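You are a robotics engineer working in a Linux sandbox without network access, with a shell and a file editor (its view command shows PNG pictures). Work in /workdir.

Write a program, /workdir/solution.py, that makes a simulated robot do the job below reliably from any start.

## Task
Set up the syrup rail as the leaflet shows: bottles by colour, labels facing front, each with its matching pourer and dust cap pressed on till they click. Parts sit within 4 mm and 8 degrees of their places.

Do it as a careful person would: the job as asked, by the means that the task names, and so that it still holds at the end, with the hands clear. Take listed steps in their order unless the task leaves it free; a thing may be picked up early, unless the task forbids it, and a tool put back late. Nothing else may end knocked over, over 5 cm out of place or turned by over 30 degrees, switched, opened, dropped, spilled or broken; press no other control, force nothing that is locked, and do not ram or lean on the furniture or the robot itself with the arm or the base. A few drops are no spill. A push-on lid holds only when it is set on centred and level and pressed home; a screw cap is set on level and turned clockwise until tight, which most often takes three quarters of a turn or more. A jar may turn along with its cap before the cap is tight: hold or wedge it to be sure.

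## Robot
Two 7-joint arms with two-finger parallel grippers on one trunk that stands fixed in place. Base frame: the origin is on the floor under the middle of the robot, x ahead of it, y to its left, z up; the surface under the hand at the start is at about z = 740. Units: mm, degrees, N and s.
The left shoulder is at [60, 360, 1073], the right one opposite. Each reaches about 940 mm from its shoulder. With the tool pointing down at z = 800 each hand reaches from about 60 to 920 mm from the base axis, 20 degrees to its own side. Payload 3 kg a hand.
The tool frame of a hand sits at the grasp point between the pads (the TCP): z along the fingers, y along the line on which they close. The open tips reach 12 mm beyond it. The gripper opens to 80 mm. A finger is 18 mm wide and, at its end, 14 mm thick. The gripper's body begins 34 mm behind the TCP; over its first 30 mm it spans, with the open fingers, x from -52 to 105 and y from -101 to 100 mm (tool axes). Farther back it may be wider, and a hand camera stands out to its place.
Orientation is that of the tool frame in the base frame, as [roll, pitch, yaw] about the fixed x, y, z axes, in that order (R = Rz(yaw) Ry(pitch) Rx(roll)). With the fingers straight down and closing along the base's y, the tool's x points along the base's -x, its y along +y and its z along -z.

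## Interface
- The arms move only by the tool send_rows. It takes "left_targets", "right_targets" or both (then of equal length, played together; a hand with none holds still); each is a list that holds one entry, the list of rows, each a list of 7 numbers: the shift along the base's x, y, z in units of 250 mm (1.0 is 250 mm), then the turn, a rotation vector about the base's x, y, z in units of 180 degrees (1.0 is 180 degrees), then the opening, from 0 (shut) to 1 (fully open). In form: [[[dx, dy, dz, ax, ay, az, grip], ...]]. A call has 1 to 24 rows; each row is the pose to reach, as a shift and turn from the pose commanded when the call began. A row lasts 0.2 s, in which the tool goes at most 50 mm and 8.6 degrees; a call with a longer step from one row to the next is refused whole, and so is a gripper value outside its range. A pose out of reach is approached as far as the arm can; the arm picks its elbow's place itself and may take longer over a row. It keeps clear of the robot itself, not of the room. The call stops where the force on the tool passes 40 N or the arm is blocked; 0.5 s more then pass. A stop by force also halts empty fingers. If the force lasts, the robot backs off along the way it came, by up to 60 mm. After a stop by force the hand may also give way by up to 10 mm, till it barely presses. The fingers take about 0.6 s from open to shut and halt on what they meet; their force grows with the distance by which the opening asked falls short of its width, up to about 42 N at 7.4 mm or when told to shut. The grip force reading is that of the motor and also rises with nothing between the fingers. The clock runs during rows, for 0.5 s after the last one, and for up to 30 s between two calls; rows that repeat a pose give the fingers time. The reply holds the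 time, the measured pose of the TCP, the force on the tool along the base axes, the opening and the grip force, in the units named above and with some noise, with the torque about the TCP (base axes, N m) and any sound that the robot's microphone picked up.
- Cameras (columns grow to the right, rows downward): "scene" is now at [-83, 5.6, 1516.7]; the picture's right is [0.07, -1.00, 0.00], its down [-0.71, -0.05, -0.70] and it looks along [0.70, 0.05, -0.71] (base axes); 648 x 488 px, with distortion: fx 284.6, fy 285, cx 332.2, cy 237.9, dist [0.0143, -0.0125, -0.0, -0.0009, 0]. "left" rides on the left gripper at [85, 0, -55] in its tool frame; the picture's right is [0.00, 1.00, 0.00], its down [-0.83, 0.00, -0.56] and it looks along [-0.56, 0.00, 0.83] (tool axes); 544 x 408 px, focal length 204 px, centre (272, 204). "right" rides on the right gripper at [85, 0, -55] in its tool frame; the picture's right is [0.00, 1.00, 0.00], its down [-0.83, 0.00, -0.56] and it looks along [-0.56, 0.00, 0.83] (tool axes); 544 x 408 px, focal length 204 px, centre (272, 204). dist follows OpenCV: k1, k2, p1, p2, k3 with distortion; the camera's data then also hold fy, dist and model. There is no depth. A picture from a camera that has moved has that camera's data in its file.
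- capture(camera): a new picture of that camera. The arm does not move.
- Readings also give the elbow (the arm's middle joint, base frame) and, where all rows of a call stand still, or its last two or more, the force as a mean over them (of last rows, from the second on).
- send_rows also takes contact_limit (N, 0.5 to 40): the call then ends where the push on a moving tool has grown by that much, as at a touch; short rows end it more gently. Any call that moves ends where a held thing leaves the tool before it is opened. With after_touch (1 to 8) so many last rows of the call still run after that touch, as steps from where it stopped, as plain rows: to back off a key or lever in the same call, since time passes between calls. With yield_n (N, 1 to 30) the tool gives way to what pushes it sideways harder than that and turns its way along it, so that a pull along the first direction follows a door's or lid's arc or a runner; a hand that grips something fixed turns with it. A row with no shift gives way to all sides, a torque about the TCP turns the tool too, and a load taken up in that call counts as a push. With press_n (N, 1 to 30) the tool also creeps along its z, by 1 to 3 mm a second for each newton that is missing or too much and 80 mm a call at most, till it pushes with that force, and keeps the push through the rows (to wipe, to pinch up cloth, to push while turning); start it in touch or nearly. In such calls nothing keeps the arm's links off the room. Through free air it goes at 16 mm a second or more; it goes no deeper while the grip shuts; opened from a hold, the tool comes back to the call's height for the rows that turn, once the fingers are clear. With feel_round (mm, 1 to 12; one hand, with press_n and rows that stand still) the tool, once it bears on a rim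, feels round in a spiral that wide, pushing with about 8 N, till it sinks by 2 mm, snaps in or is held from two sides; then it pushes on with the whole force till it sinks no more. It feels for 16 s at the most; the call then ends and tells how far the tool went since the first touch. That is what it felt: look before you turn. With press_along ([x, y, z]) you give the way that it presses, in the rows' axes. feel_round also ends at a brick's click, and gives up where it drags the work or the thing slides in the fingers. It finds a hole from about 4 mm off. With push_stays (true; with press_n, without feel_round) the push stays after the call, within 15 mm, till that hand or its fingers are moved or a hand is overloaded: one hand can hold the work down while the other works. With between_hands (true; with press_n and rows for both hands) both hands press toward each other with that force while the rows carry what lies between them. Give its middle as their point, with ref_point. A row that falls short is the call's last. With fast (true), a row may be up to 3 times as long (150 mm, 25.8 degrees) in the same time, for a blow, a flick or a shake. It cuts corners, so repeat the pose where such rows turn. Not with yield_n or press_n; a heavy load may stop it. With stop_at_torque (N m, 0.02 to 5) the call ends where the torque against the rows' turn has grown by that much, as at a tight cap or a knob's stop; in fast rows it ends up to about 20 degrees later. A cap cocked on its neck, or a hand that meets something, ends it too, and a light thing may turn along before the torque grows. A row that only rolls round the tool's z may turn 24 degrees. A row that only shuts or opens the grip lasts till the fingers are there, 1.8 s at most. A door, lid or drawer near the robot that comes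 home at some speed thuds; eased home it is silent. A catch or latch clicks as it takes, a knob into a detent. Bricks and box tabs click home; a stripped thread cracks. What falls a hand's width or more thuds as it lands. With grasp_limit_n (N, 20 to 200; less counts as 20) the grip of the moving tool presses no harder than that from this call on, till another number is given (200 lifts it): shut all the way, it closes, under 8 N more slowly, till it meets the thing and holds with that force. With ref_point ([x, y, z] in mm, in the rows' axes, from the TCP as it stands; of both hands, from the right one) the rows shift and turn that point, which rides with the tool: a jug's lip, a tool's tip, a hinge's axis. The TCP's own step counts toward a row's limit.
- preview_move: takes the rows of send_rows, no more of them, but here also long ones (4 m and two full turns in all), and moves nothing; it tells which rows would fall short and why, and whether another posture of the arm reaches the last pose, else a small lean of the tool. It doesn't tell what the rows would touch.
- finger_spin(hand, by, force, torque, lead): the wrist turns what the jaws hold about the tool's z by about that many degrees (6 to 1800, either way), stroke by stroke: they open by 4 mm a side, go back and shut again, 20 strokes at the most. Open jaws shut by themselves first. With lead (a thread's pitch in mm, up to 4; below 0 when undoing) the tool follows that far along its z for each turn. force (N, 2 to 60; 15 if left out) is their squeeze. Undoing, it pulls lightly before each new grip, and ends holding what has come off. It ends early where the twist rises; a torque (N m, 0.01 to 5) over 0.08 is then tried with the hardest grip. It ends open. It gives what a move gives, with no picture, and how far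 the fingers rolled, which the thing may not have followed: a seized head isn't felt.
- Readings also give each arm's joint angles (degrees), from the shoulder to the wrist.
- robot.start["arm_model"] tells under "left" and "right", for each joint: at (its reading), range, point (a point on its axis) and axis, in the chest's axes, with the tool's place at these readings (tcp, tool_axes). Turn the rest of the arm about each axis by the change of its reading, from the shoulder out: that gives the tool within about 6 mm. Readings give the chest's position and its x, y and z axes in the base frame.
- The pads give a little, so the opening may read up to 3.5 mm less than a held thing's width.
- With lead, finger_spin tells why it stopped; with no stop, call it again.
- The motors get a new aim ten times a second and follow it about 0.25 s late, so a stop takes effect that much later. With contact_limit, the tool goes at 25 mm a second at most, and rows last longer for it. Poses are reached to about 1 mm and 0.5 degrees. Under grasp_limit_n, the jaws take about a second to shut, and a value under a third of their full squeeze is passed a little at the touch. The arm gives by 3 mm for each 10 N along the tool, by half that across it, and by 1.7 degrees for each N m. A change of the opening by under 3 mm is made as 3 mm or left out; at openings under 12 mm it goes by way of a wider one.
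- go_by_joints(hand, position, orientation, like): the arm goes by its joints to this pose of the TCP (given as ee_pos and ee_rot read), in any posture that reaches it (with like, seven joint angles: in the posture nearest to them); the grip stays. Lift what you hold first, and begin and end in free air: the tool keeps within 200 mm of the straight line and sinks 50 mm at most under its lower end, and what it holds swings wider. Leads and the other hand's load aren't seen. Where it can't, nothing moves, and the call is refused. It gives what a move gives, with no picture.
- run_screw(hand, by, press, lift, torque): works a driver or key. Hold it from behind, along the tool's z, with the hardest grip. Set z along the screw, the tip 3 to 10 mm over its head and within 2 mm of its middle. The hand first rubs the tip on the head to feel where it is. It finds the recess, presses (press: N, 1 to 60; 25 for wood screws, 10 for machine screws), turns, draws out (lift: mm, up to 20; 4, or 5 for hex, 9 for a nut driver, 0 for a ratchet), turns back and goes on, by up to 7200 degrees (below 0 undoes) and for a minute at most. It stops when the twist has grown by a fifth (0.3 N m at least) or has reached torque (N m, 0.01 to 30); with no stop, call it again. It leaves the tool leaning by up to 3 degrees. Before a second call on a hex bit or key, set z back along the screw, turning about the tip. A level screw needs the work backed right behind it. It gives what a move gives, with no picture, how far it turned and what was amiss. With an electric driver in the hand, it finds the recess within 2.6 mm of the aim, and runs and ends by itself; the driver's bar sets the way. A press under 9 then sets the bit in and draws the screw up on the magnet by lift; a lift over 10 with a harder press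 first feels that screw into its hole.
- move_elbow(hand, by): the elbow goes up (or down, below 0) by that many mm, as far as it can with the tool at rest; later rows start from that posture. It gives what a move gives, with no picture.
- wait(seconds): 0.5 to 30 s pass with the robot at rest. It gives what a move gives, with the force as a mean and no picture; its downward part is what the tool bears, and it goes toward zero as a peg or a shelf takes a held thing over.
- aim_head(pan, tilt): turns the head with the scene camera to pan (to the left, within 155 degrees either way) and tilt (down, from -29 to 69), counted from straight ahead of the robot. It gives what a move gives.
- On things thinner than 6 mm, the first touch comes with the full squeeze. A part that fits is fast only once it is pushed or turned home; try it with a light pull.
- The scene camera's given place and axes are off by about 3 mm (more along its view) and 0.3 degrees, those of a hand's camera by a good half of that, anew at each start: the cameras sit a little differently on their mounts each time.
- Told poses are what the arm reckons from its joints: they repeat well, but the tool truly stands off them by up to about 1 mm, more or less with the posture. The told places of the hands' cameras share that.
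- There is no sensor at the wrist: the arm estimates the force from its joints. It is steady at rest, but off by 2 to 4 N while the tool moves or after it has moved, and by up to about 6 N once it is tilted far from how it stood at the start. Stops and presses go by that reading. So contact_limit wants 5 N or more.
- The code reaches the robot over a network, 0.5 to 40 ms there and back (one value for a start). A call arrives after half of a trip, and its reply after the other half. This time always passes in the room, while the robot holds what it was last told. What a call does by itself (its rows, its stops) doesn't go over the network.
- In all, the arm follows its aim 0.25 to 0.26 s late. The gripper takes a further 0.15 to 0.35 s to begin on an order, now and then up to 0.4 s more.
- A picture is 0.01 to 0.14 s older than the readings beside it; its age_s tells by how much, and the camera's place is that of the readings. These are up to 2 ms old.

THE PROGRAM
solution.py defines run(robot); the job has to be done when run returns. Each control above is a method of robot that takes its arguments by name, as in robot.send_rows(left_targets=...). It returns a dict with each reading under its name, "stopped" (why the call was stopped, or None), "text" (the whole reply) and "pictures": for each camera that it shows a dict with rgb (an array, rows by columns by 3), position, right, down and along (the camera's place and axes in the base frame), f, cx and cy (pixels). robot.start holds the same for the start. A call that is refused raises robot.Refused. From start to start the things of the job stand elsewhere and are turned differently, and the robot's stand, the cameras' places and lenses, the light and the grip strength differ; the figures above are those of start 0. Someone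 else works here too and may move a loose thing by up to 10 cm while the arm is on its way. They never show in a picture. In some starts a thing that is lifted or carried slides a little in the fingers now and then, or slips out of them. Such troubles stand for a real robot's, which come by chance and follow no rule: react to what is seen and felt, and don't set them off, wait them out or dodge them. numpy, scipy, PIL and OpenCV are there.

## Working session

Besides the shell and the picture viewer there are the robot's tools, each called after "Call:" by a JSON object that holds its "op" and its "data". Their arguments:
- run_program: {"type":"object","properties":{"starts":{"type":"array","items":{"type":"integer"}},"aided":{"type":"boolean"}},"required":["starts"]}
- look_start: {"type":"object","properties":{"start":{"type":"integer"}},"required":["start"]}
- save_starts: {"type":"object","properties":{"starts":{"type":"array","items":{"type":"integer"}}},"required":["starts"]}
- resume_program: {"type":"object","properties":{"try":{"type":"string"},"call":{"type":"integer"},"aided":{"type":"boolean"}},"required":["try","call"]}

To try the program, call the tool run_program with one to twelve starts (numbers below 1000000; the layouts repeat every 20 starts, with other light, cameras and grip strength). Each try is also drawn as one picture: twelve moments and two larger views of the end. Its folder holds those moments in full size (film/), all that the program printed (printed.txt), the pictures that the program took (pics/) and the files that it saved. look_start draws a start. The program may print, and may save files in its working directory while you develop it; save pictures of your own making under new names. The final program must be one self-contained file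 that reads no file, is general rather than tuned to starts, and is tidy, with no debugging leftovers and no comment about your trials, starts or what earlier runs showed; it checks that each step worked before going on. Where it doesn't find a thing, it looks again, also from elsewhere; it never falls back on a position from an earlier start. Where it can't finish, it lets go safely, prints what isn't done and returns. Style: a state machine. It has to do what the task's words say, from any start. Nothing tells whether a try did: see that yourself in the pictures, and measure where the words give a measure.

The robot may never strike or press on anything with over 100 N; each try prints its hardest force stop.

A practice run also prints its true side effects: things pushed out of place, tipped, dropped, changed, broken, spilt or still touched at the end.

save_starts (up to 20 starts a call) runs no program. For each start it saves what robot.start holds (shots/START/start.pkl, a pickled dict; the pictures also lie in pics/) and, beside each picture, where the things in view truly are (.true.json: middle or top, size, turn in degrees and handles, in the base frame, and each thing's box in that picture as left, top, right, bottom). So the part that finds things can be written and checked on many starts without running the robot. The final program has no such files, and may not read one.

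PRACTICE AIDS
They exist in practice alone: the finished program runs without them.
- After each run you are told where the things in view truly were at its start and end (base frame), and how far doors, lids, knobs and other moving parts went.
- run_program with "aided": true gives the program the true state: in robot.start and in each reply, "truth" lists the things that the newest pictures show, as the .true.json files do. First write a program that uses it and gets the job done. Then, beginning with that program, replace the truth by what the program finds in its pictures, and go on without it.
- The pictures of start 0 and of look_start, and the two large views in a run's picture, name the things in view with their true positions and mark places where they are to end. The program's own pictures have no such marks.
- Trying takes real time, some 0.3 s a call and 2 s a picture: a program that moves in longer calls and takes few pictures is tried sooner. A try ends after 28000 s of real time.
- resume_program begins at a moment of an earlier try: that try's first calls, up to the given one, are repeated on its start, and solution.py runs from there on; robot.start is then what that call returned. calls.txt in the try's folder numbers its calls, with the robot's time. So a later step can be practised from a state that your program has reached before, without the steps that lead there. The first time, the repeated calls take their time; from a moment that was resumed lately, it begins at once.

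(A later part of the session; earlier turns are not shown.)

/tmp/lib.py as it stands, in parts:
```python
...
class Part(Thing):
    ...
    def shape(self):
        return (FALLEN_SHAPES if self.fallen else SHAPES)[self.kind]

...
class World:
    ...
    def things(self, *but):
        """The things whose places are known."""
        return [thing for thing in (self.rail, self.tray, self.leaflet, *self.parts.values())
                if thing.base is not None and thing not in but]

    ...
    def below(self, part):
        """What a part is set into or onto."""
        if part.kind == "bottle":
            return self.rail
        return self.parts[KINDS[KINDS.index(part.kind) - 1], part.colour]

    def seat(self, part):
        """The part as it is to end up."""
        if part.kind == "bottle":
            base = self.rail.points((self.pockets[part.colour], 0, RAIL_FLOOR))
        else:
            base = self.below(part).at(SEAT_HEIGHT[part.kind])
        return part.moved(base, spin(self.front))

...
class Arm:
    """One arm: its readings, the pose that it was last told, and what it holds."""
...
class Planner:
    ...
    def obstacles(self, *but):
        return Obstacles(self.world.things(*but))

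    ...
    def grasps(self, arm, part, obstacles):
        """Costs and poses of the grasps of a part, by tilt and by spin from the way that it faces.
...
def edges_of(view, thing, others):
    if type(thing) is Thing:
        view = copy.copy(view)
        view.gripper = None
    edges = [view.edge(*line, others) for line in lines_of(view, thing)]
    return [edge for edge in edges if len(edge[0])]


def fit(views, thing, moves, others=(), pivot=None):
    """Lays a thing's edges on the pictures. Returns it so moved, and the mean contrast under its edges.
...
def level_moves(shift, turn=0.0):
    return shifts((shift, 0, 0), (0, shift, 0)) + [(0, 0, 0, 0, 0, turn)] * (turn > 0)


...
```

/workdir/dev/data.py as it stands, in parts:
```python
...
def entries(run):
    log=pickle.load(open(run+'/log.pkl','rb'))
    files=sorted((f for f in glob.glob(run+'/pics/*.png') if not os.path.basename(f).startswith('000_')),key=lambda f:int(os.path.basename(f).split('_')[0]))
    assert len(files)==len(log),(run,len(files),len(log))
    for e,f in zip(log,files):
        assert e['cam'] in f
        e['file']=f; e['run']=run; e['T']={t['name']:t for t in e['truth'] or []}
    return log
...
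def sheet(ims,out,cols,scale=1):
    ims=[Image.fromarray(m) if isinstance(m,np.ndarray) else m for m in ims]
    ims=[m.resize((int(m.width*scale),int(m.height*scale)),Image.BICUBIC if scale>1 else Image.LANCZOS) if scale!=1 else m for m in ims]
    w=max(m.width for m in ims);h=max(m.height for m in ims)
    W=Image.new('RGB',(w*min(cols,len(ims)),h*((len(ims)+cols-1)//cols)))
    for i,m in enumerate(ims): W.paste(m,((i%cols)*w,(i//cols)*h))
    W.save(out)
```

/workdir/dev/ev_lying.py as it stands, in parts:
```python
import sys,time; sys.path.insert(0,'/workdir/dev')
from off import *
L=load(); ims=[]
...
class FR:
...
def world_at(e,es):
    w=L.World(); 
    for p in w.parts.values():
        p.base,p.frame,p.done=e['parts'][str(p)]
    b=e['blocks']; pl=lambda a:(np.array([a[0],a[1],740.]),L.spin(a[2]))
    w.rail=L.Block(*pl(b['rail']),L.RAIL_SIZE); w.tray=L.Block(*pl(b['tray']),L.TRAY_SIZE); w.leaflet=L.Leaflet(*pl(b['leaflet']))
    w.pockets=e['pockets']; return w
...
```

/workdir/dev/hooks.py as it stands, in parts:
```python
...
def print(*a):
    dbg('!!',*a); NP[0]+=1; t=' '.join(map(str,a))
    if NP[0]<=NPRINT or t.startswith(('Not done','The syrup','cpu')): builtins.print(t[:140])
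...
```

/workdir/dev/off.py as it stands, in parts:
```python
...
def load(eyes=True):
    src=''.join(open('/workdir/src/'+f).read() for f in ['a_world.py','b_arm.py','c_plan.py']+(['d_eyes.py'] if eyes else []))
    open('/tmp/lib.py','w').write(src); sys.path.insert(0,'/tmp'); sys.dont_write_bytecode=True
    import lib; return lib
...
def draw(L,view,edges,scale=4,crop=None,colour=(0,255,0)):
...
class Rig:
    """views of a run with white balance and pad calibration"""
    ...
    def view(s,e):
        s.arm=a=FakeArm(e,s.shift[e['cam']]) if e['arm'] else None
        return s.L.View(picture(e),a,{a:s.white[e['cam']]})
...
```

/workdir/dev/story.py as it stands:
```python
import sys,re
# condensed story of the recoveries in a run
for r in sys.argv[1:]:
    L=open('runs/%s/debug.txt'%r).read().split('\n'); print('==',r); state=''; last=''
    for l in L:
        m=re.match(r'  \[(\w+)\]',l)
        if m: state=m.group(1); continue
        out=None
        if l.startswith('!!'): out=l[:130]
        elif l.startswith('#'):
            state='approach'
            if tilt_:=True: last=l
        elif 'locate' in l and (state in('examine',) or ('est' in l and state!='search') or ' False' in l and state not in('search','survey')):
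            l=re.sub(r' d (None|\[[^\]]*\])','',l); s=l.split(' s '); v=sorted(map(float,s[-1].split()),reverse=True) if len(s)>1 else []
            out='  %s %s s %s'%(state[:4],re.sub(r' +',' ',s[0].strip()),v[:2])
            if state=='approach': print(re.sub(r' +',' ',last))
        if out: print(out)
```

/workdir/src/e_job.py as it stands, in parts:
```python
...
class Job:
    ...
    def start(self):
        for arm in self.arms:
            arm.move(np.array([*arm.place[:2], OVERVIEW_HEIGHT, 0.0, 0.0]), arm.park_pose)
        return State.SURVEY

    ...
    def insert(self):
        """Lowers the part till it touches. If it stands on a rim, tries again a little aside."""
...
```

```bash
cd /workdir; grep -n 'blue pourer' runs/021_start129/debug.txt | cut -c1-200 | head -60; echo; python3 dev/story.py 021_start127 | cut -c1-170
```

```text
44:      locate True blue pourer [519.5 -41.8 764. ] 0.0 d None ERR [ 0.5  1.2 -0.2] s 0.40 0.20
468:#306 t=519 blue pourer left pick [519.5 -41.8 793.  -15.    0. ] az -24 cost 9 
471:      locate True blue pourer [519.4 -42.7 764. ] 0.0 d [-0.1 -0.8  0. ] ERR [ 0.4  0.3 -0.2] s 0.44
479:      locate_in_hand True blue pourer [519.7 -42.3 808.8] 0.0 d [0. 0. 0.] ERR [-0.3 -0.3 -0.5] s 0.46 0.47 0.47 0.30 0.30 0.27 0.27 0.26
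493:!! carry, blue pourer: INJECTED drop in the open
499:      locate False blue pourer [ 377.6 -206.9  740. ] 43.3 d [0. 0. 0.] ERR [-70.4 -43.9   1.8] tilt 93 est 0 s 0.01
500:!! recover, blue pourer: not where it was
521:      locate True blue pourer [ 435.1 -171.1  755.3] 30.9 d None ERR [ 0.6 -0.1  0.5] tilt 93 est 93 s 0.23 0.18 0.19 0.16 0.35 0.31 0.39 0.11 0.33 0.05 0.32 0.08 0.22 0.07 0.23 0.15 0.24 0.24 0.2
528:      locate True blue pourer [ 434.2 -171.2  755.3] 29.8 d [-0.8 -0.1  0. ] ERR [-0.1 -0.4  0.5] tilt 93 est 93 s 0.14 0.12 0.12 0.31 0.11 0.38 0.11 0.38 0.13 0.37 0.16 0.10 0.11 0.13 0.08 0.15 0
532:#355 t=602 blue pourer left pick [ 459.4 -156.8  754.5 -150.2    3. ] az -98 cost 72 
535:      locate True blue pourer [ 434.9 -171.   755.3] 32.9 d [0.7 0.2 0. ] ERR [0.1 0.5 0.5] tilt 93 est 93 s 0.39
543:      locate_in_hand True blue pourer [ 434.5 -170.8  800.5] 32.9 d [0. 0. 0.] ERR [ 0.7 -0.2  0.7] tilt 93 est 93 s 0.18 0.22 0.22 0.22 0.13 0.13 0.17 0.14
548:      locate_in_hand True blue pourer [682.5 174.4 959. ] 81.5 d [0. 0. 0.] ERR [-0.5 -0.6  0.7] s 0.27 0.28 0.28 0.29 0.20 0.20 0.21 0.20
553:      locate_in_hand True blue pourer [678.1 170.4 958.5] 81.5 d [0. 0. 0.] ERR [ 0.1 -0.6  0.2] s 0.25 0.26 0.26 0.27 0.26 0.20 0.20 0.14
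561:      locate_in_hand True blue pourer [675.6 166.2 938.8] 81.6 d [0. 0. 0.] ERR [-0.4 -0.8  0.5] s 0.25 0.26 0.26 0.26 0.26 0.22 0.22 0.16
566:      locate_in_hand True blue pourer [678.1 165.4 939.3] 81.5 d [0. 0. 0.] ERR [ 0.2 -1.6  0. ] s 0.27 0.28 0.28 0.28 0.28 0.23 0.23 0.15
571:      locate_in_hand True blue pourer [678.  168.5 939.3] 81.6 d [0. 0. 0.] ERR [-0.  -1.5  0. ] s 0.26 0.27 0.27 0.27 0.27 0.23 0.23 0.16
576:      locate_in_hand True blue pourer [674.1 168.2 939. ] 82.3 d [0. 0. 0.] ERR [ 0.1 -0.8  0.7] s 0.25 0.26 0.26 0.26 0.26 0.22 0.22 0.15
581:      locate_in_hand True blue pourer [673.5 165.9 938.4] 81.6 d [0. 0. 0.] ERR [-0.4 -1.1  0.1] s 0.25 0.27 0.26 0.26 0.26 0.21 0.21 0.14
586:      locate_in_hand True blue pourer [674.4 164.2 938.5] 81.5 d [0. 0. 0.] ERR [-0.5 -0.8  0.2] s 0.25 0.26 0.26 0.26 0.26 0.21 0.21 0.15
591:      locate_in_hand True blue pourer [676.9 164.4 939.4] 81.6 d [0. 0. 0.] ERR [-0.  -0.6  0.1] s 0.25 0.27 0.27 0.26 0.26 0.22 0.22 0.16
596:      locate_in_hand True blue pourer [681.2 165.7 938.6] 81.5 d [0. 0. 0.] ERR [ 0.3 -1.3  0.3] s 0.27 0.28 0.28 0.29 0.29 0.23 0.23 0.16
601:      locate_in_hand True blue pourer [679.8 168.8 938.5] 81.6 d [0. 0. 0.] ERR [-0.1 -1.2  0.2] s 0.27 0.28 0.28 0.28 0.27 0.23 0.23 0.18
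606:      locate_in_hand True blue pourer [678.2 171.  938.4] 81.6 d [0. 0. 0.] ERR [ 0.3 -1.   0.1] s 0.26 0.27 0.27 0.27 0.27 0.23 0.23 0.16
611:      locate_in_hand True blue pourer [674.5 170.5 939. ] 81.6 d [0. 0. 0.] ERR [-0.4 -1.5  0.7] s 0.25 0.27 0.27 0.27 0.27 0.22 0.21 0.17
616:      locate_in_hand True blue pourer [671.4 169.3 938.6] 81.5 d [0. 0. 0.] ERR [-0.5 -0.7  0.3] s 0.25 0.26 0.26 0.26 0.26 0.21 0.20 0.15
621:      locate_in_hand True blue pourer [670.8 165.7 938.7] 81.6 d [0. 0. 0.] ERR [-0.1 -1.3  0.4] s 0.25 0.26 0.26 0.26 0.26 0.20 0.20 0.15
626:      locate_in_hand True blue pourer [671.3 163.7 938.1] 81.5 d [0. 0. 0.] ERR [ 0.4 -1.3 -0.2] s 0.25 0.26 0.26 0.26 0.26 0.21 0.21 0.15
631:      locate_in_hand True blue pourer [674.  161.9 939.1] 81.5 d [0. 0. 0.] ERR [ 0.1 -1.1  0.8] s 0.24 0.25 0.25 0.25 0.25 0.20 0.15 0.15
636:      locate_in_hand True blue pourer [677.1 161.4 938.7] 81.6 d [0. 0. 0.] ERR [ 0.2 -1.6  0.4] s 0.23 0.24 0.24 0.24 0.20 0.20 0.17 0.17
641:      locate_in_hand True blue pourer [680.2 162.8 938.5] 81.5 d [0. 0. 0.] ERR [ 0.3 -1.2  0.2] s 0.23 0.25 0.25 0.25 0.21 0.21 0.16 0.16
642:!! insert, blue pourer: it does not go in
650:      locate_in_hand True blue pourer [ 434.8 -170.8  800.7] 32.9 d [0. 0. 0.] ERR [-0.  -0.2  0.8] tilt 93 est 93 s 0.19 0.23 0.23 0.23 0.13 0.14 0.16 0.16
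660:      locate True blue pourer [ 435.7 -171.3  755.3] 34.8 d [ 0.6 -0.5  0. ] ERR [0.6 0.6 0.5] tilt 93 est 93 s 0.37
664:#452 t=703 blue pourer left pick [ 459.5 -154.8  754.5 -145.2    3. ] az -98 cost 73 
667:      locate True blue pourer [ 435.6 -171.3  755.3] 34.0 d [-0.1  0.1  0. ] ERR [0.7 0.5 0.5] tilt 93 est 93 s 0.37
675:      locate_in_hand True blue pourer [ 435.3 -170.8  800.9] 34.0 d [0. 0. 0.] ERR [ 0.3 -0.   1.1] tilt 93 est 93 s 0.20 0.23 0.23 0.23 0.13 0.14 0.14 0.17
680:      locate_in_hand True blue pourer [675.9 165.5 959.3] 81.6 d [0. 0. 0.] ERR [-0.2 -1.5  1. ] s 0.25 0.27 0.27 0.27 0.27 0.19 0.19 0.14
688:      locate_in_hand True blue pourer [674.5 166.5 939.2] 81.6 d [0. 0. 0.] ERR [ 0.5 -1.5  0.9] s 0.24 0.26 0.26 0.26 0.26 0.21 0.19 0.16
693:      locate_in_hand True blue pourer [676.8 166.7 939.9] 81.6 d [0. 0. 0.] ERR [-0.2 -1.3  0.6] s 0.26 0.28 0.28 0.28 0.28 0.21 0.21 0.17
698:      locate_in_hand True blue pourer [676.2 168.7 939.8] 81.6 d [0. 0. 0.] ERR [ 0.3 -1.2  0.5] tilt 1 est 0 s 0.25 0.26 0.27 0.26 0.26 0.21 0.21 0.16
703:      locate_in_hand True blue pourer [673.9 168.5 939.2] 81.6 d [0. 0. 0.] ERR [-0.1 -1.5  0.9] s 0.25 0.27 0.27 0.27 0.27 0.21 0.21 0.17
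708:      locate_in_hand True blue pourer [672.1 166.5 939.6] 81.6 d [0. 0. 0.] ERR [ 0.1 -1.5  1.3] s 0.25 0.27 0.27 0.27 0.27 0.20 0.16 0.17
713:      locate_in_hand True blue pourer [673.5 164.2 939.8] 81.6 d [0. 0. 0.] ERR [ 0.5 -0.8  1.5] s 0.24 0.26 0.26 0.26 0.26 0.20 0.19 0.16
718:      locate_in_hand True blue pourer [676.  164.3 939.7] 81.6 d [0. 0. 0.] ERR [-0.  -0.7  1.4] s 0.25 0.27 0.27 0.27 0.27 0.21 0.17 0.17
723:      locate_in_hand True blue pourer [679.9 166.5 939.7] 81.6 d [0. 0. 0.] ERR [-0.1 -1.5  0.4] s 0.27 0.28 0.28 0.28 0.28 0.24 0.23 0.16
728:      locate_in_hand True blue pourer [678.7 168.9 939.4] 81.6 d [0. 0. 0.] ERR [ 0.7 -1.1  1.1] s 0.26 0.27 0.27 0.27 0.28 0.22 0.22 0.17
733:      locate_in_hand True blue pourer [675.8 171.7 939.2] 81.6 d [0. 0. 0.] ERR [-0.2 -1.3  0.9] s 0.26 0.27 0.27 0.27 0.27 0.20 0.20 0.16
738:      locate_in_hand True blue pourer [672.4 171.4 939.7] 81.6 d [0. 0. 0.] ERR [ 0.4 -0.6  1.4] s 0.25 0.27 0.27 0.27 0.27 0.20 0.16 0.16
743:      locate_in_hand True blue pourer [670.7 168.9 939.8] 81.6 d [0. 0. 0.] ERR [-0.3 -1.1  0.5] s 0.24 0.26 0.26 0.26 0.26 0.20 0.20 0.16
748:      locate_in_hand True blue pourer [670.1 165.8 940. ] 81.6 d [0. 0. 0.] ERR [ 0.2 -1.2  0.7] s 0.24 0.25 0.25 0.25 0.25 0.20 0.16 0.16
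753:      locate_in_hand True blue pourer [669.5 163.5 939.3] 81.6 d [0. 0. 0.] ERR [ 0.6 -1.5  1. ] s 0.24 0.25 0.25 0.25 0.25 0.19 0.16 0.16
758:      locate_in_hand True blue pourer [672.9 161.9 939.5] 81.6 d [0. 0. 0.] ERR [-0.  -1.1  1.2] s 0.22 0.24 0.24 0.24 0.24 0.19 0.16 0.16
763:      locate_in_hand True blue pourer [675.8 161.2 939.3] 81.6 d [0. 0. 0.] ERR [-0.1 -0.8  1. ] s 0.23 0.24 0.24 0.24 0.24 0.19 0.16 0.16
768:      locate_in_hand True blue pourer [678.3 163.8 939.1] 81.7 d [0. 0. 0.] ERR [ 0.4 -1.2  0.8] s 0.24 0.26 0.25 0.26 0.26 0.20 0.17 0.17
769:!! insert, blue pourer: it does not go in
777:      locate_in_hand True blue pourer [ 436.1 -171.4  800.3] 34.2 d [0. 0. 0.] ERR [1.1 0.4 1.5] tilt 93 est 93 s 0.19 0.23 0.23 0.23 0.13 0.14 0.14 0.16
787:      locate True blue pourer [ 435.8 -172.2  755.3] 34.6 d [-0.4 -0.   0. ] ERR [0.8 0.7 0.5] tilt 93 est 93 s 0.38
792:#547 t=801 blue pourer left pick [ 459.7 -155.8  754.5 -145.4    3. ] az -98 cost 73 
795:      locate True blue pourer [ 435.7 -172.1  755.3] 34.5 d [-0.1  0.1  0. ] ERR [0.7 0.8 0.5] tilt 93 est 93 s 0.39

== 021_start127
!! carry, blue bottle: INJECTED drop in the open
  reco locate False blue bottle [591.4 39.4 740. ] 163.3 ERR [ 61.4 -97.6 58. ] yaw 42.3 tilt 90 est 0 s [0.22]
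!! recover, blue bottle: not where it was
  surv locate True blue bottle [573.8 63.8 766. ] 120.9 ERR [ 0.6 -1.1 0. ] yaw -0.1 tilt 90 est 90 s [0.45, 0.45]
  exam locate True blue bottle [573.8 64.2 766. ] 121.4 ERR [ 0.1 -1.1 0. ] yaw 0.4 tilt 90 est 90 s [0.42, 0.42]
#99 t=226 blue bottle left pick [522.8 147.9 766. -58.6 -0. ] az 105 cost 83 RELAY [675. 500. 740.]
  appr locate True blue bottle [574.7 64.8 766. ] 121.3 ERR [ 1. -0.5 0. ] yaw 0.3 tilt 90 est 90 s [0.44]
!! grasp, blue bottle: the left arm was stopped: stopped in row 6 (left hand): the held thing left the tool; the commanded pose is
  reco locate False blue bottle [575.1 64.3 740. ] 121.3 ERR [ 50.1 -73.7 58. ] yaw -4.7 tilt 90 est 0 s [0.18]
!! recover, blue bottle: not where it was
  surv locate True blue bottle [575.1 70. 766. ] 125.9 ERR [0.8 0. 0. ] yaw -0.1 tilt 90 est 90 s [0.43, 0.43]
  exam locate True blue bottle [572.8 68.3 766. ] 125.3 ERR [-0.7 -1.2 0. ] yaw -0.7 tilt 90 est 90 s [0.38, 0.29]
#135 t=333 blue bottle left pick [516.2 148.3 766. -54.7 -0. ] az 105 cost 83 RELAY [675. 500. 740.]
  appr locate True blue bottle [575.4 70.1 766. ] 126.2 ERR [ 0.8 -0.1 0. ] yaw 0.2 tilt 90 est 90 s [0.43]
!! grasp, blue bottle: the left arm was stopped: stopped in row 5 (left hand): the held thing left the tool; the commanded pose is
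  reco locate False blue bottle [575.1 70.8 740. ] 126.3 ERR [ 48.1 -68.2 58. ] yaw -1.7 tilt 90 est 0 s [0.18]
!! recover, blue bottle: not where it was
  surv locate True blue bottle [580.1 70.9 766. ] 127.7 ERR [ 1.7 -1.6 0. ] yaw -0.3 tilt 90 est 90 s [0.44, 0.44]
  exam locate True blue bottle [579.4 71.8 766. ] 127.7 ERR [ 1. -0.7 0. ] yaw -0.3 tilt 90 est 90 s [0.42, 0.42]
#168 t=431 blue bottle left pick [519.5 149.4 766. -52.3 -0. ] az 105 cost 75 RELAY [675. 500. 740.]
  appr locate True blue bottle [579.3 71.9 766. ] 127.8 ERR [ 0.8 -0.7 0. ] yaw -0.2 tilt 90 est 90 s [0.45]
  gras locate_in_hand True blue bottle [578.8 71.8 820.9] 127.8 ERR [ 0.3 -0.8 0.2] yaw -0.2 tilt 90 est 90 s [0.36, 0.36]
!! grasp, red bottle: the left arm was stopped: stopped in row 4 (left hand): the held thing left the tool; the commanded pose is 
  exam locate True red bottle [695.9 292.4 740. ] 0.0 ERR [-0.1 0.4 0. ] yaw 151.0 s [0.43, 0.28]
!! carry, red bottle: INJECTED drop in the open
  reco locate False red bottle [586.4 484.1 740. ] -134.7 ERR [-114.6 -6.9 58. ] yaw 41.3 tilt 90 est 0 s [0.17]
!! recover, red bottle: not where it was
  surv locate True red bottle [562.4 478.9 766. ] 5.0 ERR [-54.9 -4.9 0. ] yaw -179.0 tilt 90 est 90 s [0.38, 0.38]
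  exam locate True red bottle [592.2 486.1 766. ] 2.4 ERR [-24.9 -1.4 0. ] yaw 178.4 tilt 90 est 90 s [0.33, 0.28]
#358 t=767 red bottle left pick [ 690.1 490.2 766. -177.6 -0. ] az 90 cost 85 RELAY [650. 500. 740.]
  appr locate True red bottle [603.1 484.8 766. ] 3.7 ERR [-14.1 -0.8 0. ] yaw 179.7 tilt 90 est 90 s [0.23]
  exam locate True red bottle [616.5 486.4 766. ] 3.5 ERR [-0.7 0.6 0. ] yaw 179.5 tilt 90 est 90 s [0.48, 0.48]
#369 t=812 red bottle left pick [ 714.3 492.5 766. -176.5 -0. ] az 90 cost 85 RELAY [650. 500. 740.]
  appr locate True red bottle [616.7 485.6 766. ] 3.7 ERR [-0.4 0.1 0. ] yaw 179.7 tilt 90 est 90 s [0.5]
  gras locate_in_hand True red bottle [617.1 485.2 821. ] 3.7 ERR [-0. 0.7 0.8] yaw 179.7 tilt 90 est 90 s [0.38, 0.38]
!! carry, yellow pourer: INJECTED drop in the open
  reco locate False yellow pourer [533.3 86.5 740. ] 22.3 ERR [83.3 55.5 1.8] tilt 92 est 0 s [0.01]
!! recover, yellow pourer: not where it was
  exam locate True yellow pourer [462.4 39.2 755.3] -145.8 ERR [-0.6 -0.6 0.5] tilt 92 est 93 s [0.39, 0.39]
#472 t=994 yellow pourer right pick [438.5 22.9 756.2 34.2 18. ] az 164 cost 53 
  appr locate True yellow pourer [462. 39. 755.3] -146.4 ERR [-1.1 -0.8 0.5] tilt 92 est 93 s [0.35]
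  gras locate_in_hand True yellow pourer [462.3 38.3 800.6] -146.5 ERR [-0.8 -0.4 0.8] tilt 93 est 93 s [0.25, 0.24]
  carr locate_in_hand True yellow pourer [676.7 33.7 959.1] -15.6 ERR [-1.3 0.7 0.9] tilt 1 est 0 s [0.23, 0.23]
  gras locate_in_hand True blue pourer [ 664.1 -247.8 808.7] 0.0 ERR [0.1 0.2 0.5] tilt 1 est 0 s [0.53, 0.53]
  gras locate_in_hand True green pourer [ 611.6 -251.4 809. ] 0.0 ERR [-0.4 -0.4 -0.2] tilt 1 est 0 s [0.47, 0.47]
!! carry, green pourer: INJECTED drop in the open
  reco locate False green pourer [ 459.1 -112. 740. ] 10.5 ERR [-90.9 -36. 1.8] tilt 93 est 0 s [0.01]
!! recover, green pourer: not where it was
  exam locate True green pourer [535.6 -82.1 755.3] 20.9 ERR [ 0.3 -0.5 0.5] tilt 93 est 93 s [0.4, 0.4]
!! carry, yellow cap: INJECTED drop in the open
  reco locate False yellow cap [452.1 145. 740. ] 54.0 ERR [-120.9 -78. 5. ] tilt 90 est 0 s [0.0]
!! recover, yellow cap: not where it was
  exam locate True yellow cap [584.7 230.1 747.8] -149.6 ERR [0.4 0.5 0. ] tilt 90 est 89 s [0.5, 0.5]
#649 t=1318 yellow cap right pick [569.6 221.2 755.8 30.4 14. ] az 164 cost 54 
  appr locate True yellow cap [584.1 229.8 747.8] -149.8 ERR [-0.1 0.2 0. ] tilt 90 est 89 s [0.46]
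  gras locate_in_hand True yellow cap [583.6 229.2 793.2] -149.8 ERR [-0.6 -0.3 -0.6] tilt 90 est 89 s [0.53, 0.53]
  carr locate_in_hand True yellow cap [677.5 32.8 991.3] -15.9 ERR [-0.5 -0.2 0.3] tilt 1 est 0 s [0.52, 0.52]
!! carry, blue cap: INJECTED drop in the open
  reco locate False blue cap [534.1 92. 740. ] 36.0 ERR [87.1 19. 5. ] tilt 89 est 0 s [0.0]
!! recover, blue cap: not where it was
  exam locate True blue cap [434.3 73.9 747.8] -2.5 ERR [0.3 0.3 0. ] tilt 89 est 89 s [0.6, 0.6]
#715 t=1435 blue cap left pick [ 451.8 73.1 754.2 -182.5 -1. ] az -166 cost 43 
  appr locate True blue cap [434.6 73.7 747.8] -2.1 ERR [0.6 0.2 0. ] tilt 89 est 89 s [0.53]
  gras locate_in_hand True blue cap [434.2 74.2 792.6] -2.1 ERR [ 0.2 -0.3 -1.2] tilt 89 est 89 s [0.53, 0.53]
  carr locate_in_hand True blue cap [674. -36.5 992.4] 14.2 ERR [0.9 0.5 0.4] tilt 1 est 0 s [0.55, 0.55]
  carr locate_in_hand True red cap [680.2 171.9 992. ] -150.9 ERR [ 0.1 -0.1 0. ] tilt 2 est 0 s [0.48, 0.48]
!! Not done: green pourer, green cap
!! cpu 488 s, 160 pictures
```

```bash
cd /workdir; grep -n 'locate.*blue bottle' runs/021_start129/debug.txt | cut -c1-160 | tail -14; sed -n 543,560p runs/021_start129/debug.txt | cut -c1-170; cat dev/data.py
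```

```text
24:      locate True blue bottle [489.2 364.7 740. ] 0.0 d None ERR [-0.8  0.7  0. ] yaw -164.0 s 0.35 0.35 0.35
99:      locate True blue bottle [489.6 363.6 740. ] 162.5 d [ 0.3 -1.1  0. ] ERR [-0.4 -0.4  0. ] yaw -1.5 s 0.39
107:      locate True blue bottle [489.9 364.8 740. ] 163.0 d [0.4 1.2 0. ] ERR [-0.1  0.8  0. ] yaw -1.0 s 0.35
115:      locate_in_hand True blue bottle [489.3 365.1 795.1] 163.0 d [0. 0. 0.] ERR [0.5 0.  0.1] yaw -1.0 s 0.39 0.39 0.39 0.39 0.36 0.22 0.22 0.22
120:      locate_in_hand True blue bottle [682.2 175.9 801. ] -98.9 d [0. 0. 0.] ERR [-0.5 -0.3  0. ] yaw -0.9 s 0.37 0.37 0.37 0.37 0.35 0.20 0.18 0.18
132:      locate True blue bottle [683.1 175.1 746. ] -98.4 d [ 0.6 -0.2  0. ] ERR [0.1 0.1 0. ] yaw -0.4 s 0.28
137:      locate True blue bottle [682.3 174.6 746. ] -98.4 d [-0.8 -0.4  0. ] ERR [-0.7 -0.4  0. ] yaw -0.4 s 0.36
550:      locate True blue bottle [677.7 169.8 746. ] -98.9 d [-4.6 -4.8  0. ] ERR [-5.3 -5.2  0. ] yaw -0.9 s 0.42
555:      locate True blue bottle [675.9 166.  746. ] -98.9 d [-1.8 -3.8  0. ] ERR [-7.1 -9.   0. ] yaw -0.9 s 0.48
682:      locate True blue bottle [674.7 166.3 746. ] -98.9 d [-1.2  0.3  0. ] ERR [-8.3 -8.7  0. ] yaw -0.9 s 0.47
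810:      locate True blue bottle [673.7 160.4 746. ] -98.9 d [-1.  -5.9  0. ] ERR [ -9.3 -14.6   0. ] yaw -0.9 s 0.47
815:      locate True blue bottle [673.5 162.5 746. ] -98.9 d [-0.2  2.1  0. ] ERR [ -9.5 -12.5   0. ] yaw -0.9 s 0.47
      locate_in_hand True blue pourer [ 434.5 -170.8  800.5] 32.9 d [0. 0. 0.] ERR [ 0.7 -0.2  0.7] tilt 93 est 93 s 0.18 0.22 0.22 0.22 0.13 0.13 0.17 0.14
  [carry]
    #364 send l [682.  173.6 988.3] q [ 54  53 -27  79 -56 100 -54] F [-3.3  0.3  0.6] gap 8.6
    #365 move l [682.4 173.9 988.2] q [ 48  51 -18  78 -62 104 -52] F [-3.5 -0.4  1.9] gap 8.6 left hand out of reach, approached as far as the arm can: row 1
    #366 picture left
      locate_in_hand True blue pourer [682.5 174.4 959. ] 81.5 d [0. 0. 0.] ERR [-0.5 -0.6  0.7] s 0.27 0.28 0.28 0.29 0.20 0.20 0.21 0.20
      absent []  s 
      locate True blue bottle [677.7 169.8 746. ] -98.9 d [-4.6 -4.8  0. ] ERR [-5.3 -5.2  0. ] yaw -0.9 s 0.42
    #368 send l [678.  169.9 987.7] q [ 48  51 -17  78 -62 105 -51] F [-2.1  0.5  1.1] gap 8.6
    #369 picture left
      locate_in_hand True blue pourer [678.1 170.4 958.5] 81.5 d [0. 0. 0.] ERR [ 0.1 -0.6  0.2] s 0.25 0.26 0.26 0.27 0.26 0.20 0.20 0.14
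      absent []  s 
      locate True blue bottle [675.9 166.  746. ] -98.9 d [-1.8 -3.8  0. ] ERR [-7.1 -9.   0. ] yaw -0.9 s 0.48
  [insert]
    #370 send l [675.4 165.6 967.4] q [ 48  53 -17  78 -61 105 -50] F [-2.2 -0.3  2.2] gap 8.6
    #371 send l [675.8 165.8 962.2] q [ 48  54 -17  77 -61 104 -50] F [-3.4  0.4  2.8] gap 8.6 touch
    #372 send l [675.5 165.7 968. ] q [ 48  53 -17  78 -61 105 -50] F [-3.8 -0.8 -1.5] gap 8.6
    #373 picture left
import pickle,glob,json,os,numpy as np
from PIL import Image
def entries(run):
    log=pickle.load(open(run+'/log.pkl','rb'))
    files=sorted((f for f in glob.glob(run+'/pics/*.png') if not os.path.basename(f).startswith('000_')),key=lambda f:int(os.path.basename(f).split('_')[0]))
    assert len(files)==len(log),(run,len(files),len(log))
    for e,f in zip(log,files):
        assert e['cam'] in f
        e['file']=f; e['run']=run; e['T']={t['name']:t for t in e['truth'] or []}
    return log
def picture(e):
    p=json.load(open(e['file'].replace('.png','.json'))); p['rgb']=np.array(Image.open(e['file']).convert('RGB')); return p
def find(run,n): return next(e for e in entries(run) if e['n']==n)
def sheet(ims,out,cols,scale=1):
    ims=[Image.fromarray(m) if isinstance(m,np.ndarray) else m for m in ims]
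    ims=[m.resize((int(m.width*scale),int(m.height*scale)),Image.BICUBIC if scale>1 else Image.LANCZOS) if scale!=1 else m for m in ims]
    w=max(m.width for m in ims);h=max(m.height for m in ims)
    W=Image.new('RGB',(w*min(cols,len(ims)),h*((len(ims)+cols-1)//cols)))
    for i,m in enumerate(ims): W.paste(m,((i%cols)*w,(i//cols)*h))
    W.save(out)
```

```bash
cd /workdir; cat > /tmp/t.py <<'E'
import sys; sys.path.insert(0,'/workdir/dev')
from ev_lying import *
rig=Rig(L,'runs/021_start129'); es=rig.es
e=[x for x in es if x['n']==366][0]; w=world_at(e,es); v=rig.view(e); b=w.parts['bottle','blue']
ims=[draw(L,v,L.edges_of(v,b,w.things(b)),scale=2)]
f,s=L.fit([v],b,L.level_moves(8.),w.things(b),b.middle); print(f.base-b.base,s,v.eye)
ims.append(draw(L,v,L.edges_of(v,f,w.things(b)),scale=2))
sheet(ims,'v/seat129.png',2,0.8)
E
python3 /tmp/t.py
```

```text
[-4.64 -4.83  0.  ] 0.41726971647412475 [ 673.83  121.   1073.79]
```

View /workdir/v/seat129.png

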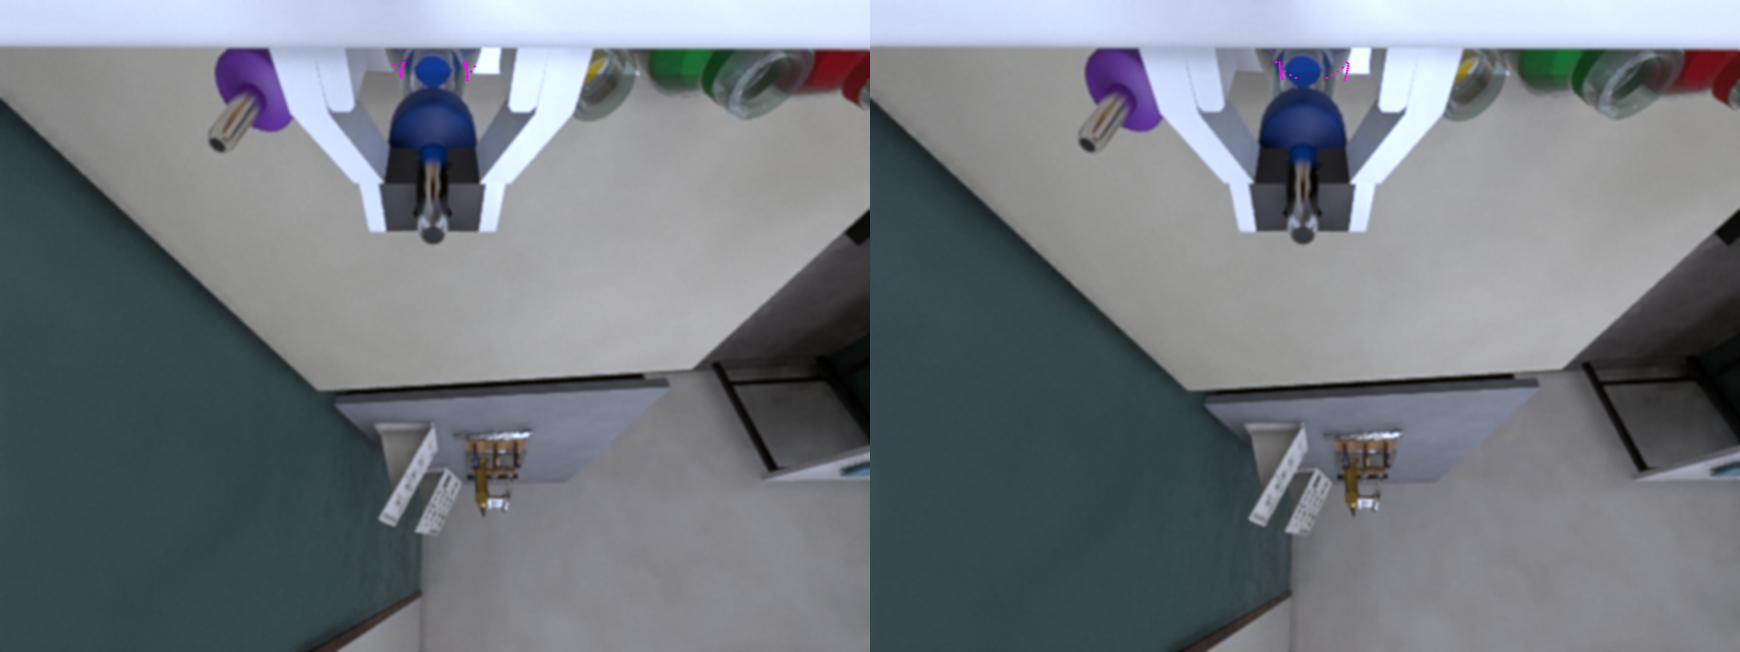

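```bash
cd /workdir; cat > /tmp/t.py <<'E'
import sys; sys.path.insert(0,'/workdir/dev')
from ev_lying import *
es=entries('runs/021_start127'); st=pickle.load(open('shots/7/start.pkl','rb'))
c=[i for i,x in enumerate(es) if x['part']=='green pourer' and x['state']=='examine']; e=es[c[-1]+1]; w=world_at(e,es)
arms=[L.Arm(FR(st),s) for s in('left','right')]; pl=L.Planner(w,arms)
p=w.parts['pourer','green']; p.fallen=True; print(p.base,p.facing,w.rail.base,w.rail.facing,w.tray.base,w.tray.facing,w.seat(p).base)
print([(str(q),q.base) for q in w.parts.values() if q.kind!='bottle' and not q.done])
ob=pl.obstacles(p); seat=w.seat(p); at=pl.obstacles(p,w.below(p))
np.set_printoptions(precision=0)
for a in arms:
    print(a.side); cst,poses=pl.grasps(a,p,ob); print(p.shape.tilts); print(cst[:,[22,23,0,1,2,10,11,12,13,14]])
    print(pl.grasps(a,seat,at)[0])
E
python3 /tmp/t.py
```

```text
[535.56 -82.06 755.32] 20.8727239465006 [679.29  33.64 740.  ] -90.77635378112541 [ 720.51 -275.68  740.  ] 3.9348097353789058 [678.42 102.16 914.  ]
[('red pourer', array([ 769.85, -242.27,  764.  ])), ('green pourer', array([535.56, -82.06, 755.32])), ('purple pourer', array([ 717.37, -245.87,  764.  ])), ('red cap', array([ 669.5 , -310.93,  764.  ])), ('green cap', array([ 824.96, -300.98,  764.  ])), ('yellow cap', array([ 617.85, -314.26,  764.  ])), ('blue cap', array([ 721.64, -307.41,  764.  ])), ('purple cap', array([ 772.91, -303.82,  764.  ]))]
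left
(45, 55, 65, 75, 90, -65, -75, -90)
[[inf inf inf inf inf inf inf inf inf inf]
 [inf inf inf inf inf inf inf inf inf inf]
 [inf inf inf inf inf inf inf inf inf inf]
 [inf inf inf inf inf inf inf inf inf inf]
 [32. 17.  2. inf inf inf inf inf inf inf]
 [inf inf inf inf inf inf inf inf inf inf]
 [inf inf inf inf inf inf inf inf inf inf]
 [inf inf inf inf inf inf inf inf inf inf]]
[[inf inf 51. 43. 42. 58. 61. 57. 41. 41. 50. 50. 46. 79. inf inf inf inf inf inf inf inf inf inf]
 [inf inf inf 53. 61. inf inf inf 61. inf inf inf inf inf inf inf inf inf inf inf inf inf inf inf]
 [inf inf inf 66. 82. inf inf inf 82. inf inf inf inf inf inf inf inf inf inf inf inf inf inf inf]
 [inf inf inf 89. inf inf inf inf inf inf inf inf inf inf inf inf inf inf inf inf inf inf inf inf]
 [inf inf inf inf inf inf inf inf inf inf inf inf inf inf inf inf inf inf inf inf inf inf inf inf]
 [inf 49. inf inf inf inf inf inf inf inf inf inf inf inf inf 33. 52. inf inf inf inf inf inf inf]
 [inf 49. inf inf inf inf inf inf inf inf inf inf inf inf inf 48. 56. inf inf inf inf inf inf inf]
 [inf 70. inf inf inf inf inf inf inf inf inf inf inf inf inf inf inf inf inf inf inf inf inf inf]]
right
(45, 55, 65, 75, 90, -65, -75, -90)
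[[inf inf inf inf inf inf inf inf inf inf]
 [inf inf inf inf inf inf inf inf inf inf]
 [inf inf inf inf inf inf inf inf inf inf]
 [inf inf inf inf inf inf inf inf inf inf]
 [32. 17.  1. inf inf inf inf inf inf inf]
 [inf inf inf inf inf inf inf inf inf inf]
 [inf inf inf inf inf inf inf inf inf inf]
 [inf inf inf inf inf inf inf inf inf inf]]
[[inf inf inf inf inf inf inf inf inf 56. 53. 49. 45. 66. inf inf inf inf inf inf inf inf inf inf]
 [inf inf inf inf inf inf inf inf inf inf inf inf inf 85. inf inf inf inf inf inf inf inf inf inf]
 [inf inf inf inf inf inf inf inf inf inf inf inf inf inf inf inf inf inf inf inf inf inf inf inf]
 [inf inf inf inf inf inf inf inf inf inf inf inf inf inf inf inf inf inf inf inf inf inf inf inf]
 [inf inf inf inf inf inf inf inf inf inf inf inf inf inf inf inf inf inf inf inf inf inf inf inf]
 [29. inf inf inf inf inf inf inf inf inf inf inf inf inf inf inf inf inf inf inf inf 31. 28. 29.]
 [33. inf inf inf inf inf inf inf inf inf inf inf inf inf inf inf inf inf inf inf inf 43. 37. 33.]
 [39. inf inf inf inf inf inf inf inf inf inf inf inf inf inf inf inf inf inf inf inf inf 66. 51.]]
```

```bash
cd /workdir; for r in runs/0*; do f=$r/printed.txt; [ -f $r/debug.txt ] && f=$r/debug.txt; grep -H 'left the tool' $f | grep -v '^[^:]*:    #' | grep -v INJ | sed 's/the commanded.*//; s/runs.//; s/the \(left\|right\) arm was stopped: //' ; done | cut -c1-150; echo; ls runs | wc -l; cat dev/moved.py
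```

```text
012_start11/debug.txt:!! grasp, blue bottle: stopped in row 6 (left hand): the held thing left the tool; 
012_start9/debug.txt:!! grasp, red bottle: stopped in row 6 (left hand): the held thing left the tool; 
013_start16/debug.txt:!! grasp, red bottle: stopped in row 5 (left hand): the held thing left the tool; 
015_start106/debug.txt:!! carry, purple cap: stopped in row 4 (right hand): the held thing left the tool; 
017_start201/printed.txt:grasp, red bottle: stopped in row 5 (left hand): the held thing left the tool; 
017_start202/printed.txt:grasp, yellow bottle: stopped in row 5 (left hand): the held thing left the tool; 
020_start127/debug.txt:!! carry, blue bottle: stopped in row 4 (left hand): the held thing left the tool; 
021_start127/debug.txt:!! grasp, blue bottle: stopped in row 6 (left hand): the held thing left the tool; 
021_start127/debug.txt:!! grasp, blue bottle: stopped in row 5 (left hand): the held thing left the tool; 
021_start127/debug.txt:!! grasp, red bottle: stopped in row 4 (left hand): the held thing left the tool; 

75
import pickle,glob,sys,numpy as np,json
for d in sys.argv[1:]:
    log=pickle.load(open(d+'/log.pkl','rb')); last={}
    s=int(d.split('start')[1].strip('/'))%20
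    for f in glob.glob(f'shots/{s}/pics/*.true.json'):
        for t in json.load(open(f))['things']: last[t['name']]=(t,0,'')
    for e in log:
        for t in e['truth'] or []:
            if t['name'] in last:
                o,n,part=last[t['name']]; dd=np.subtract(t['centre'],o['centre'])
                if np.hypot(*dd[:2])>4 and abs(dd[2])<2 and t['centre'][2] in (824,780,777,762,758,873): print(d,n,'->',e['n'],e['state'],e['part'],t['name'],dd,t['yaw']-o['yaw'])
            last[t['name']]=(t,e['n'],e['part'])
```

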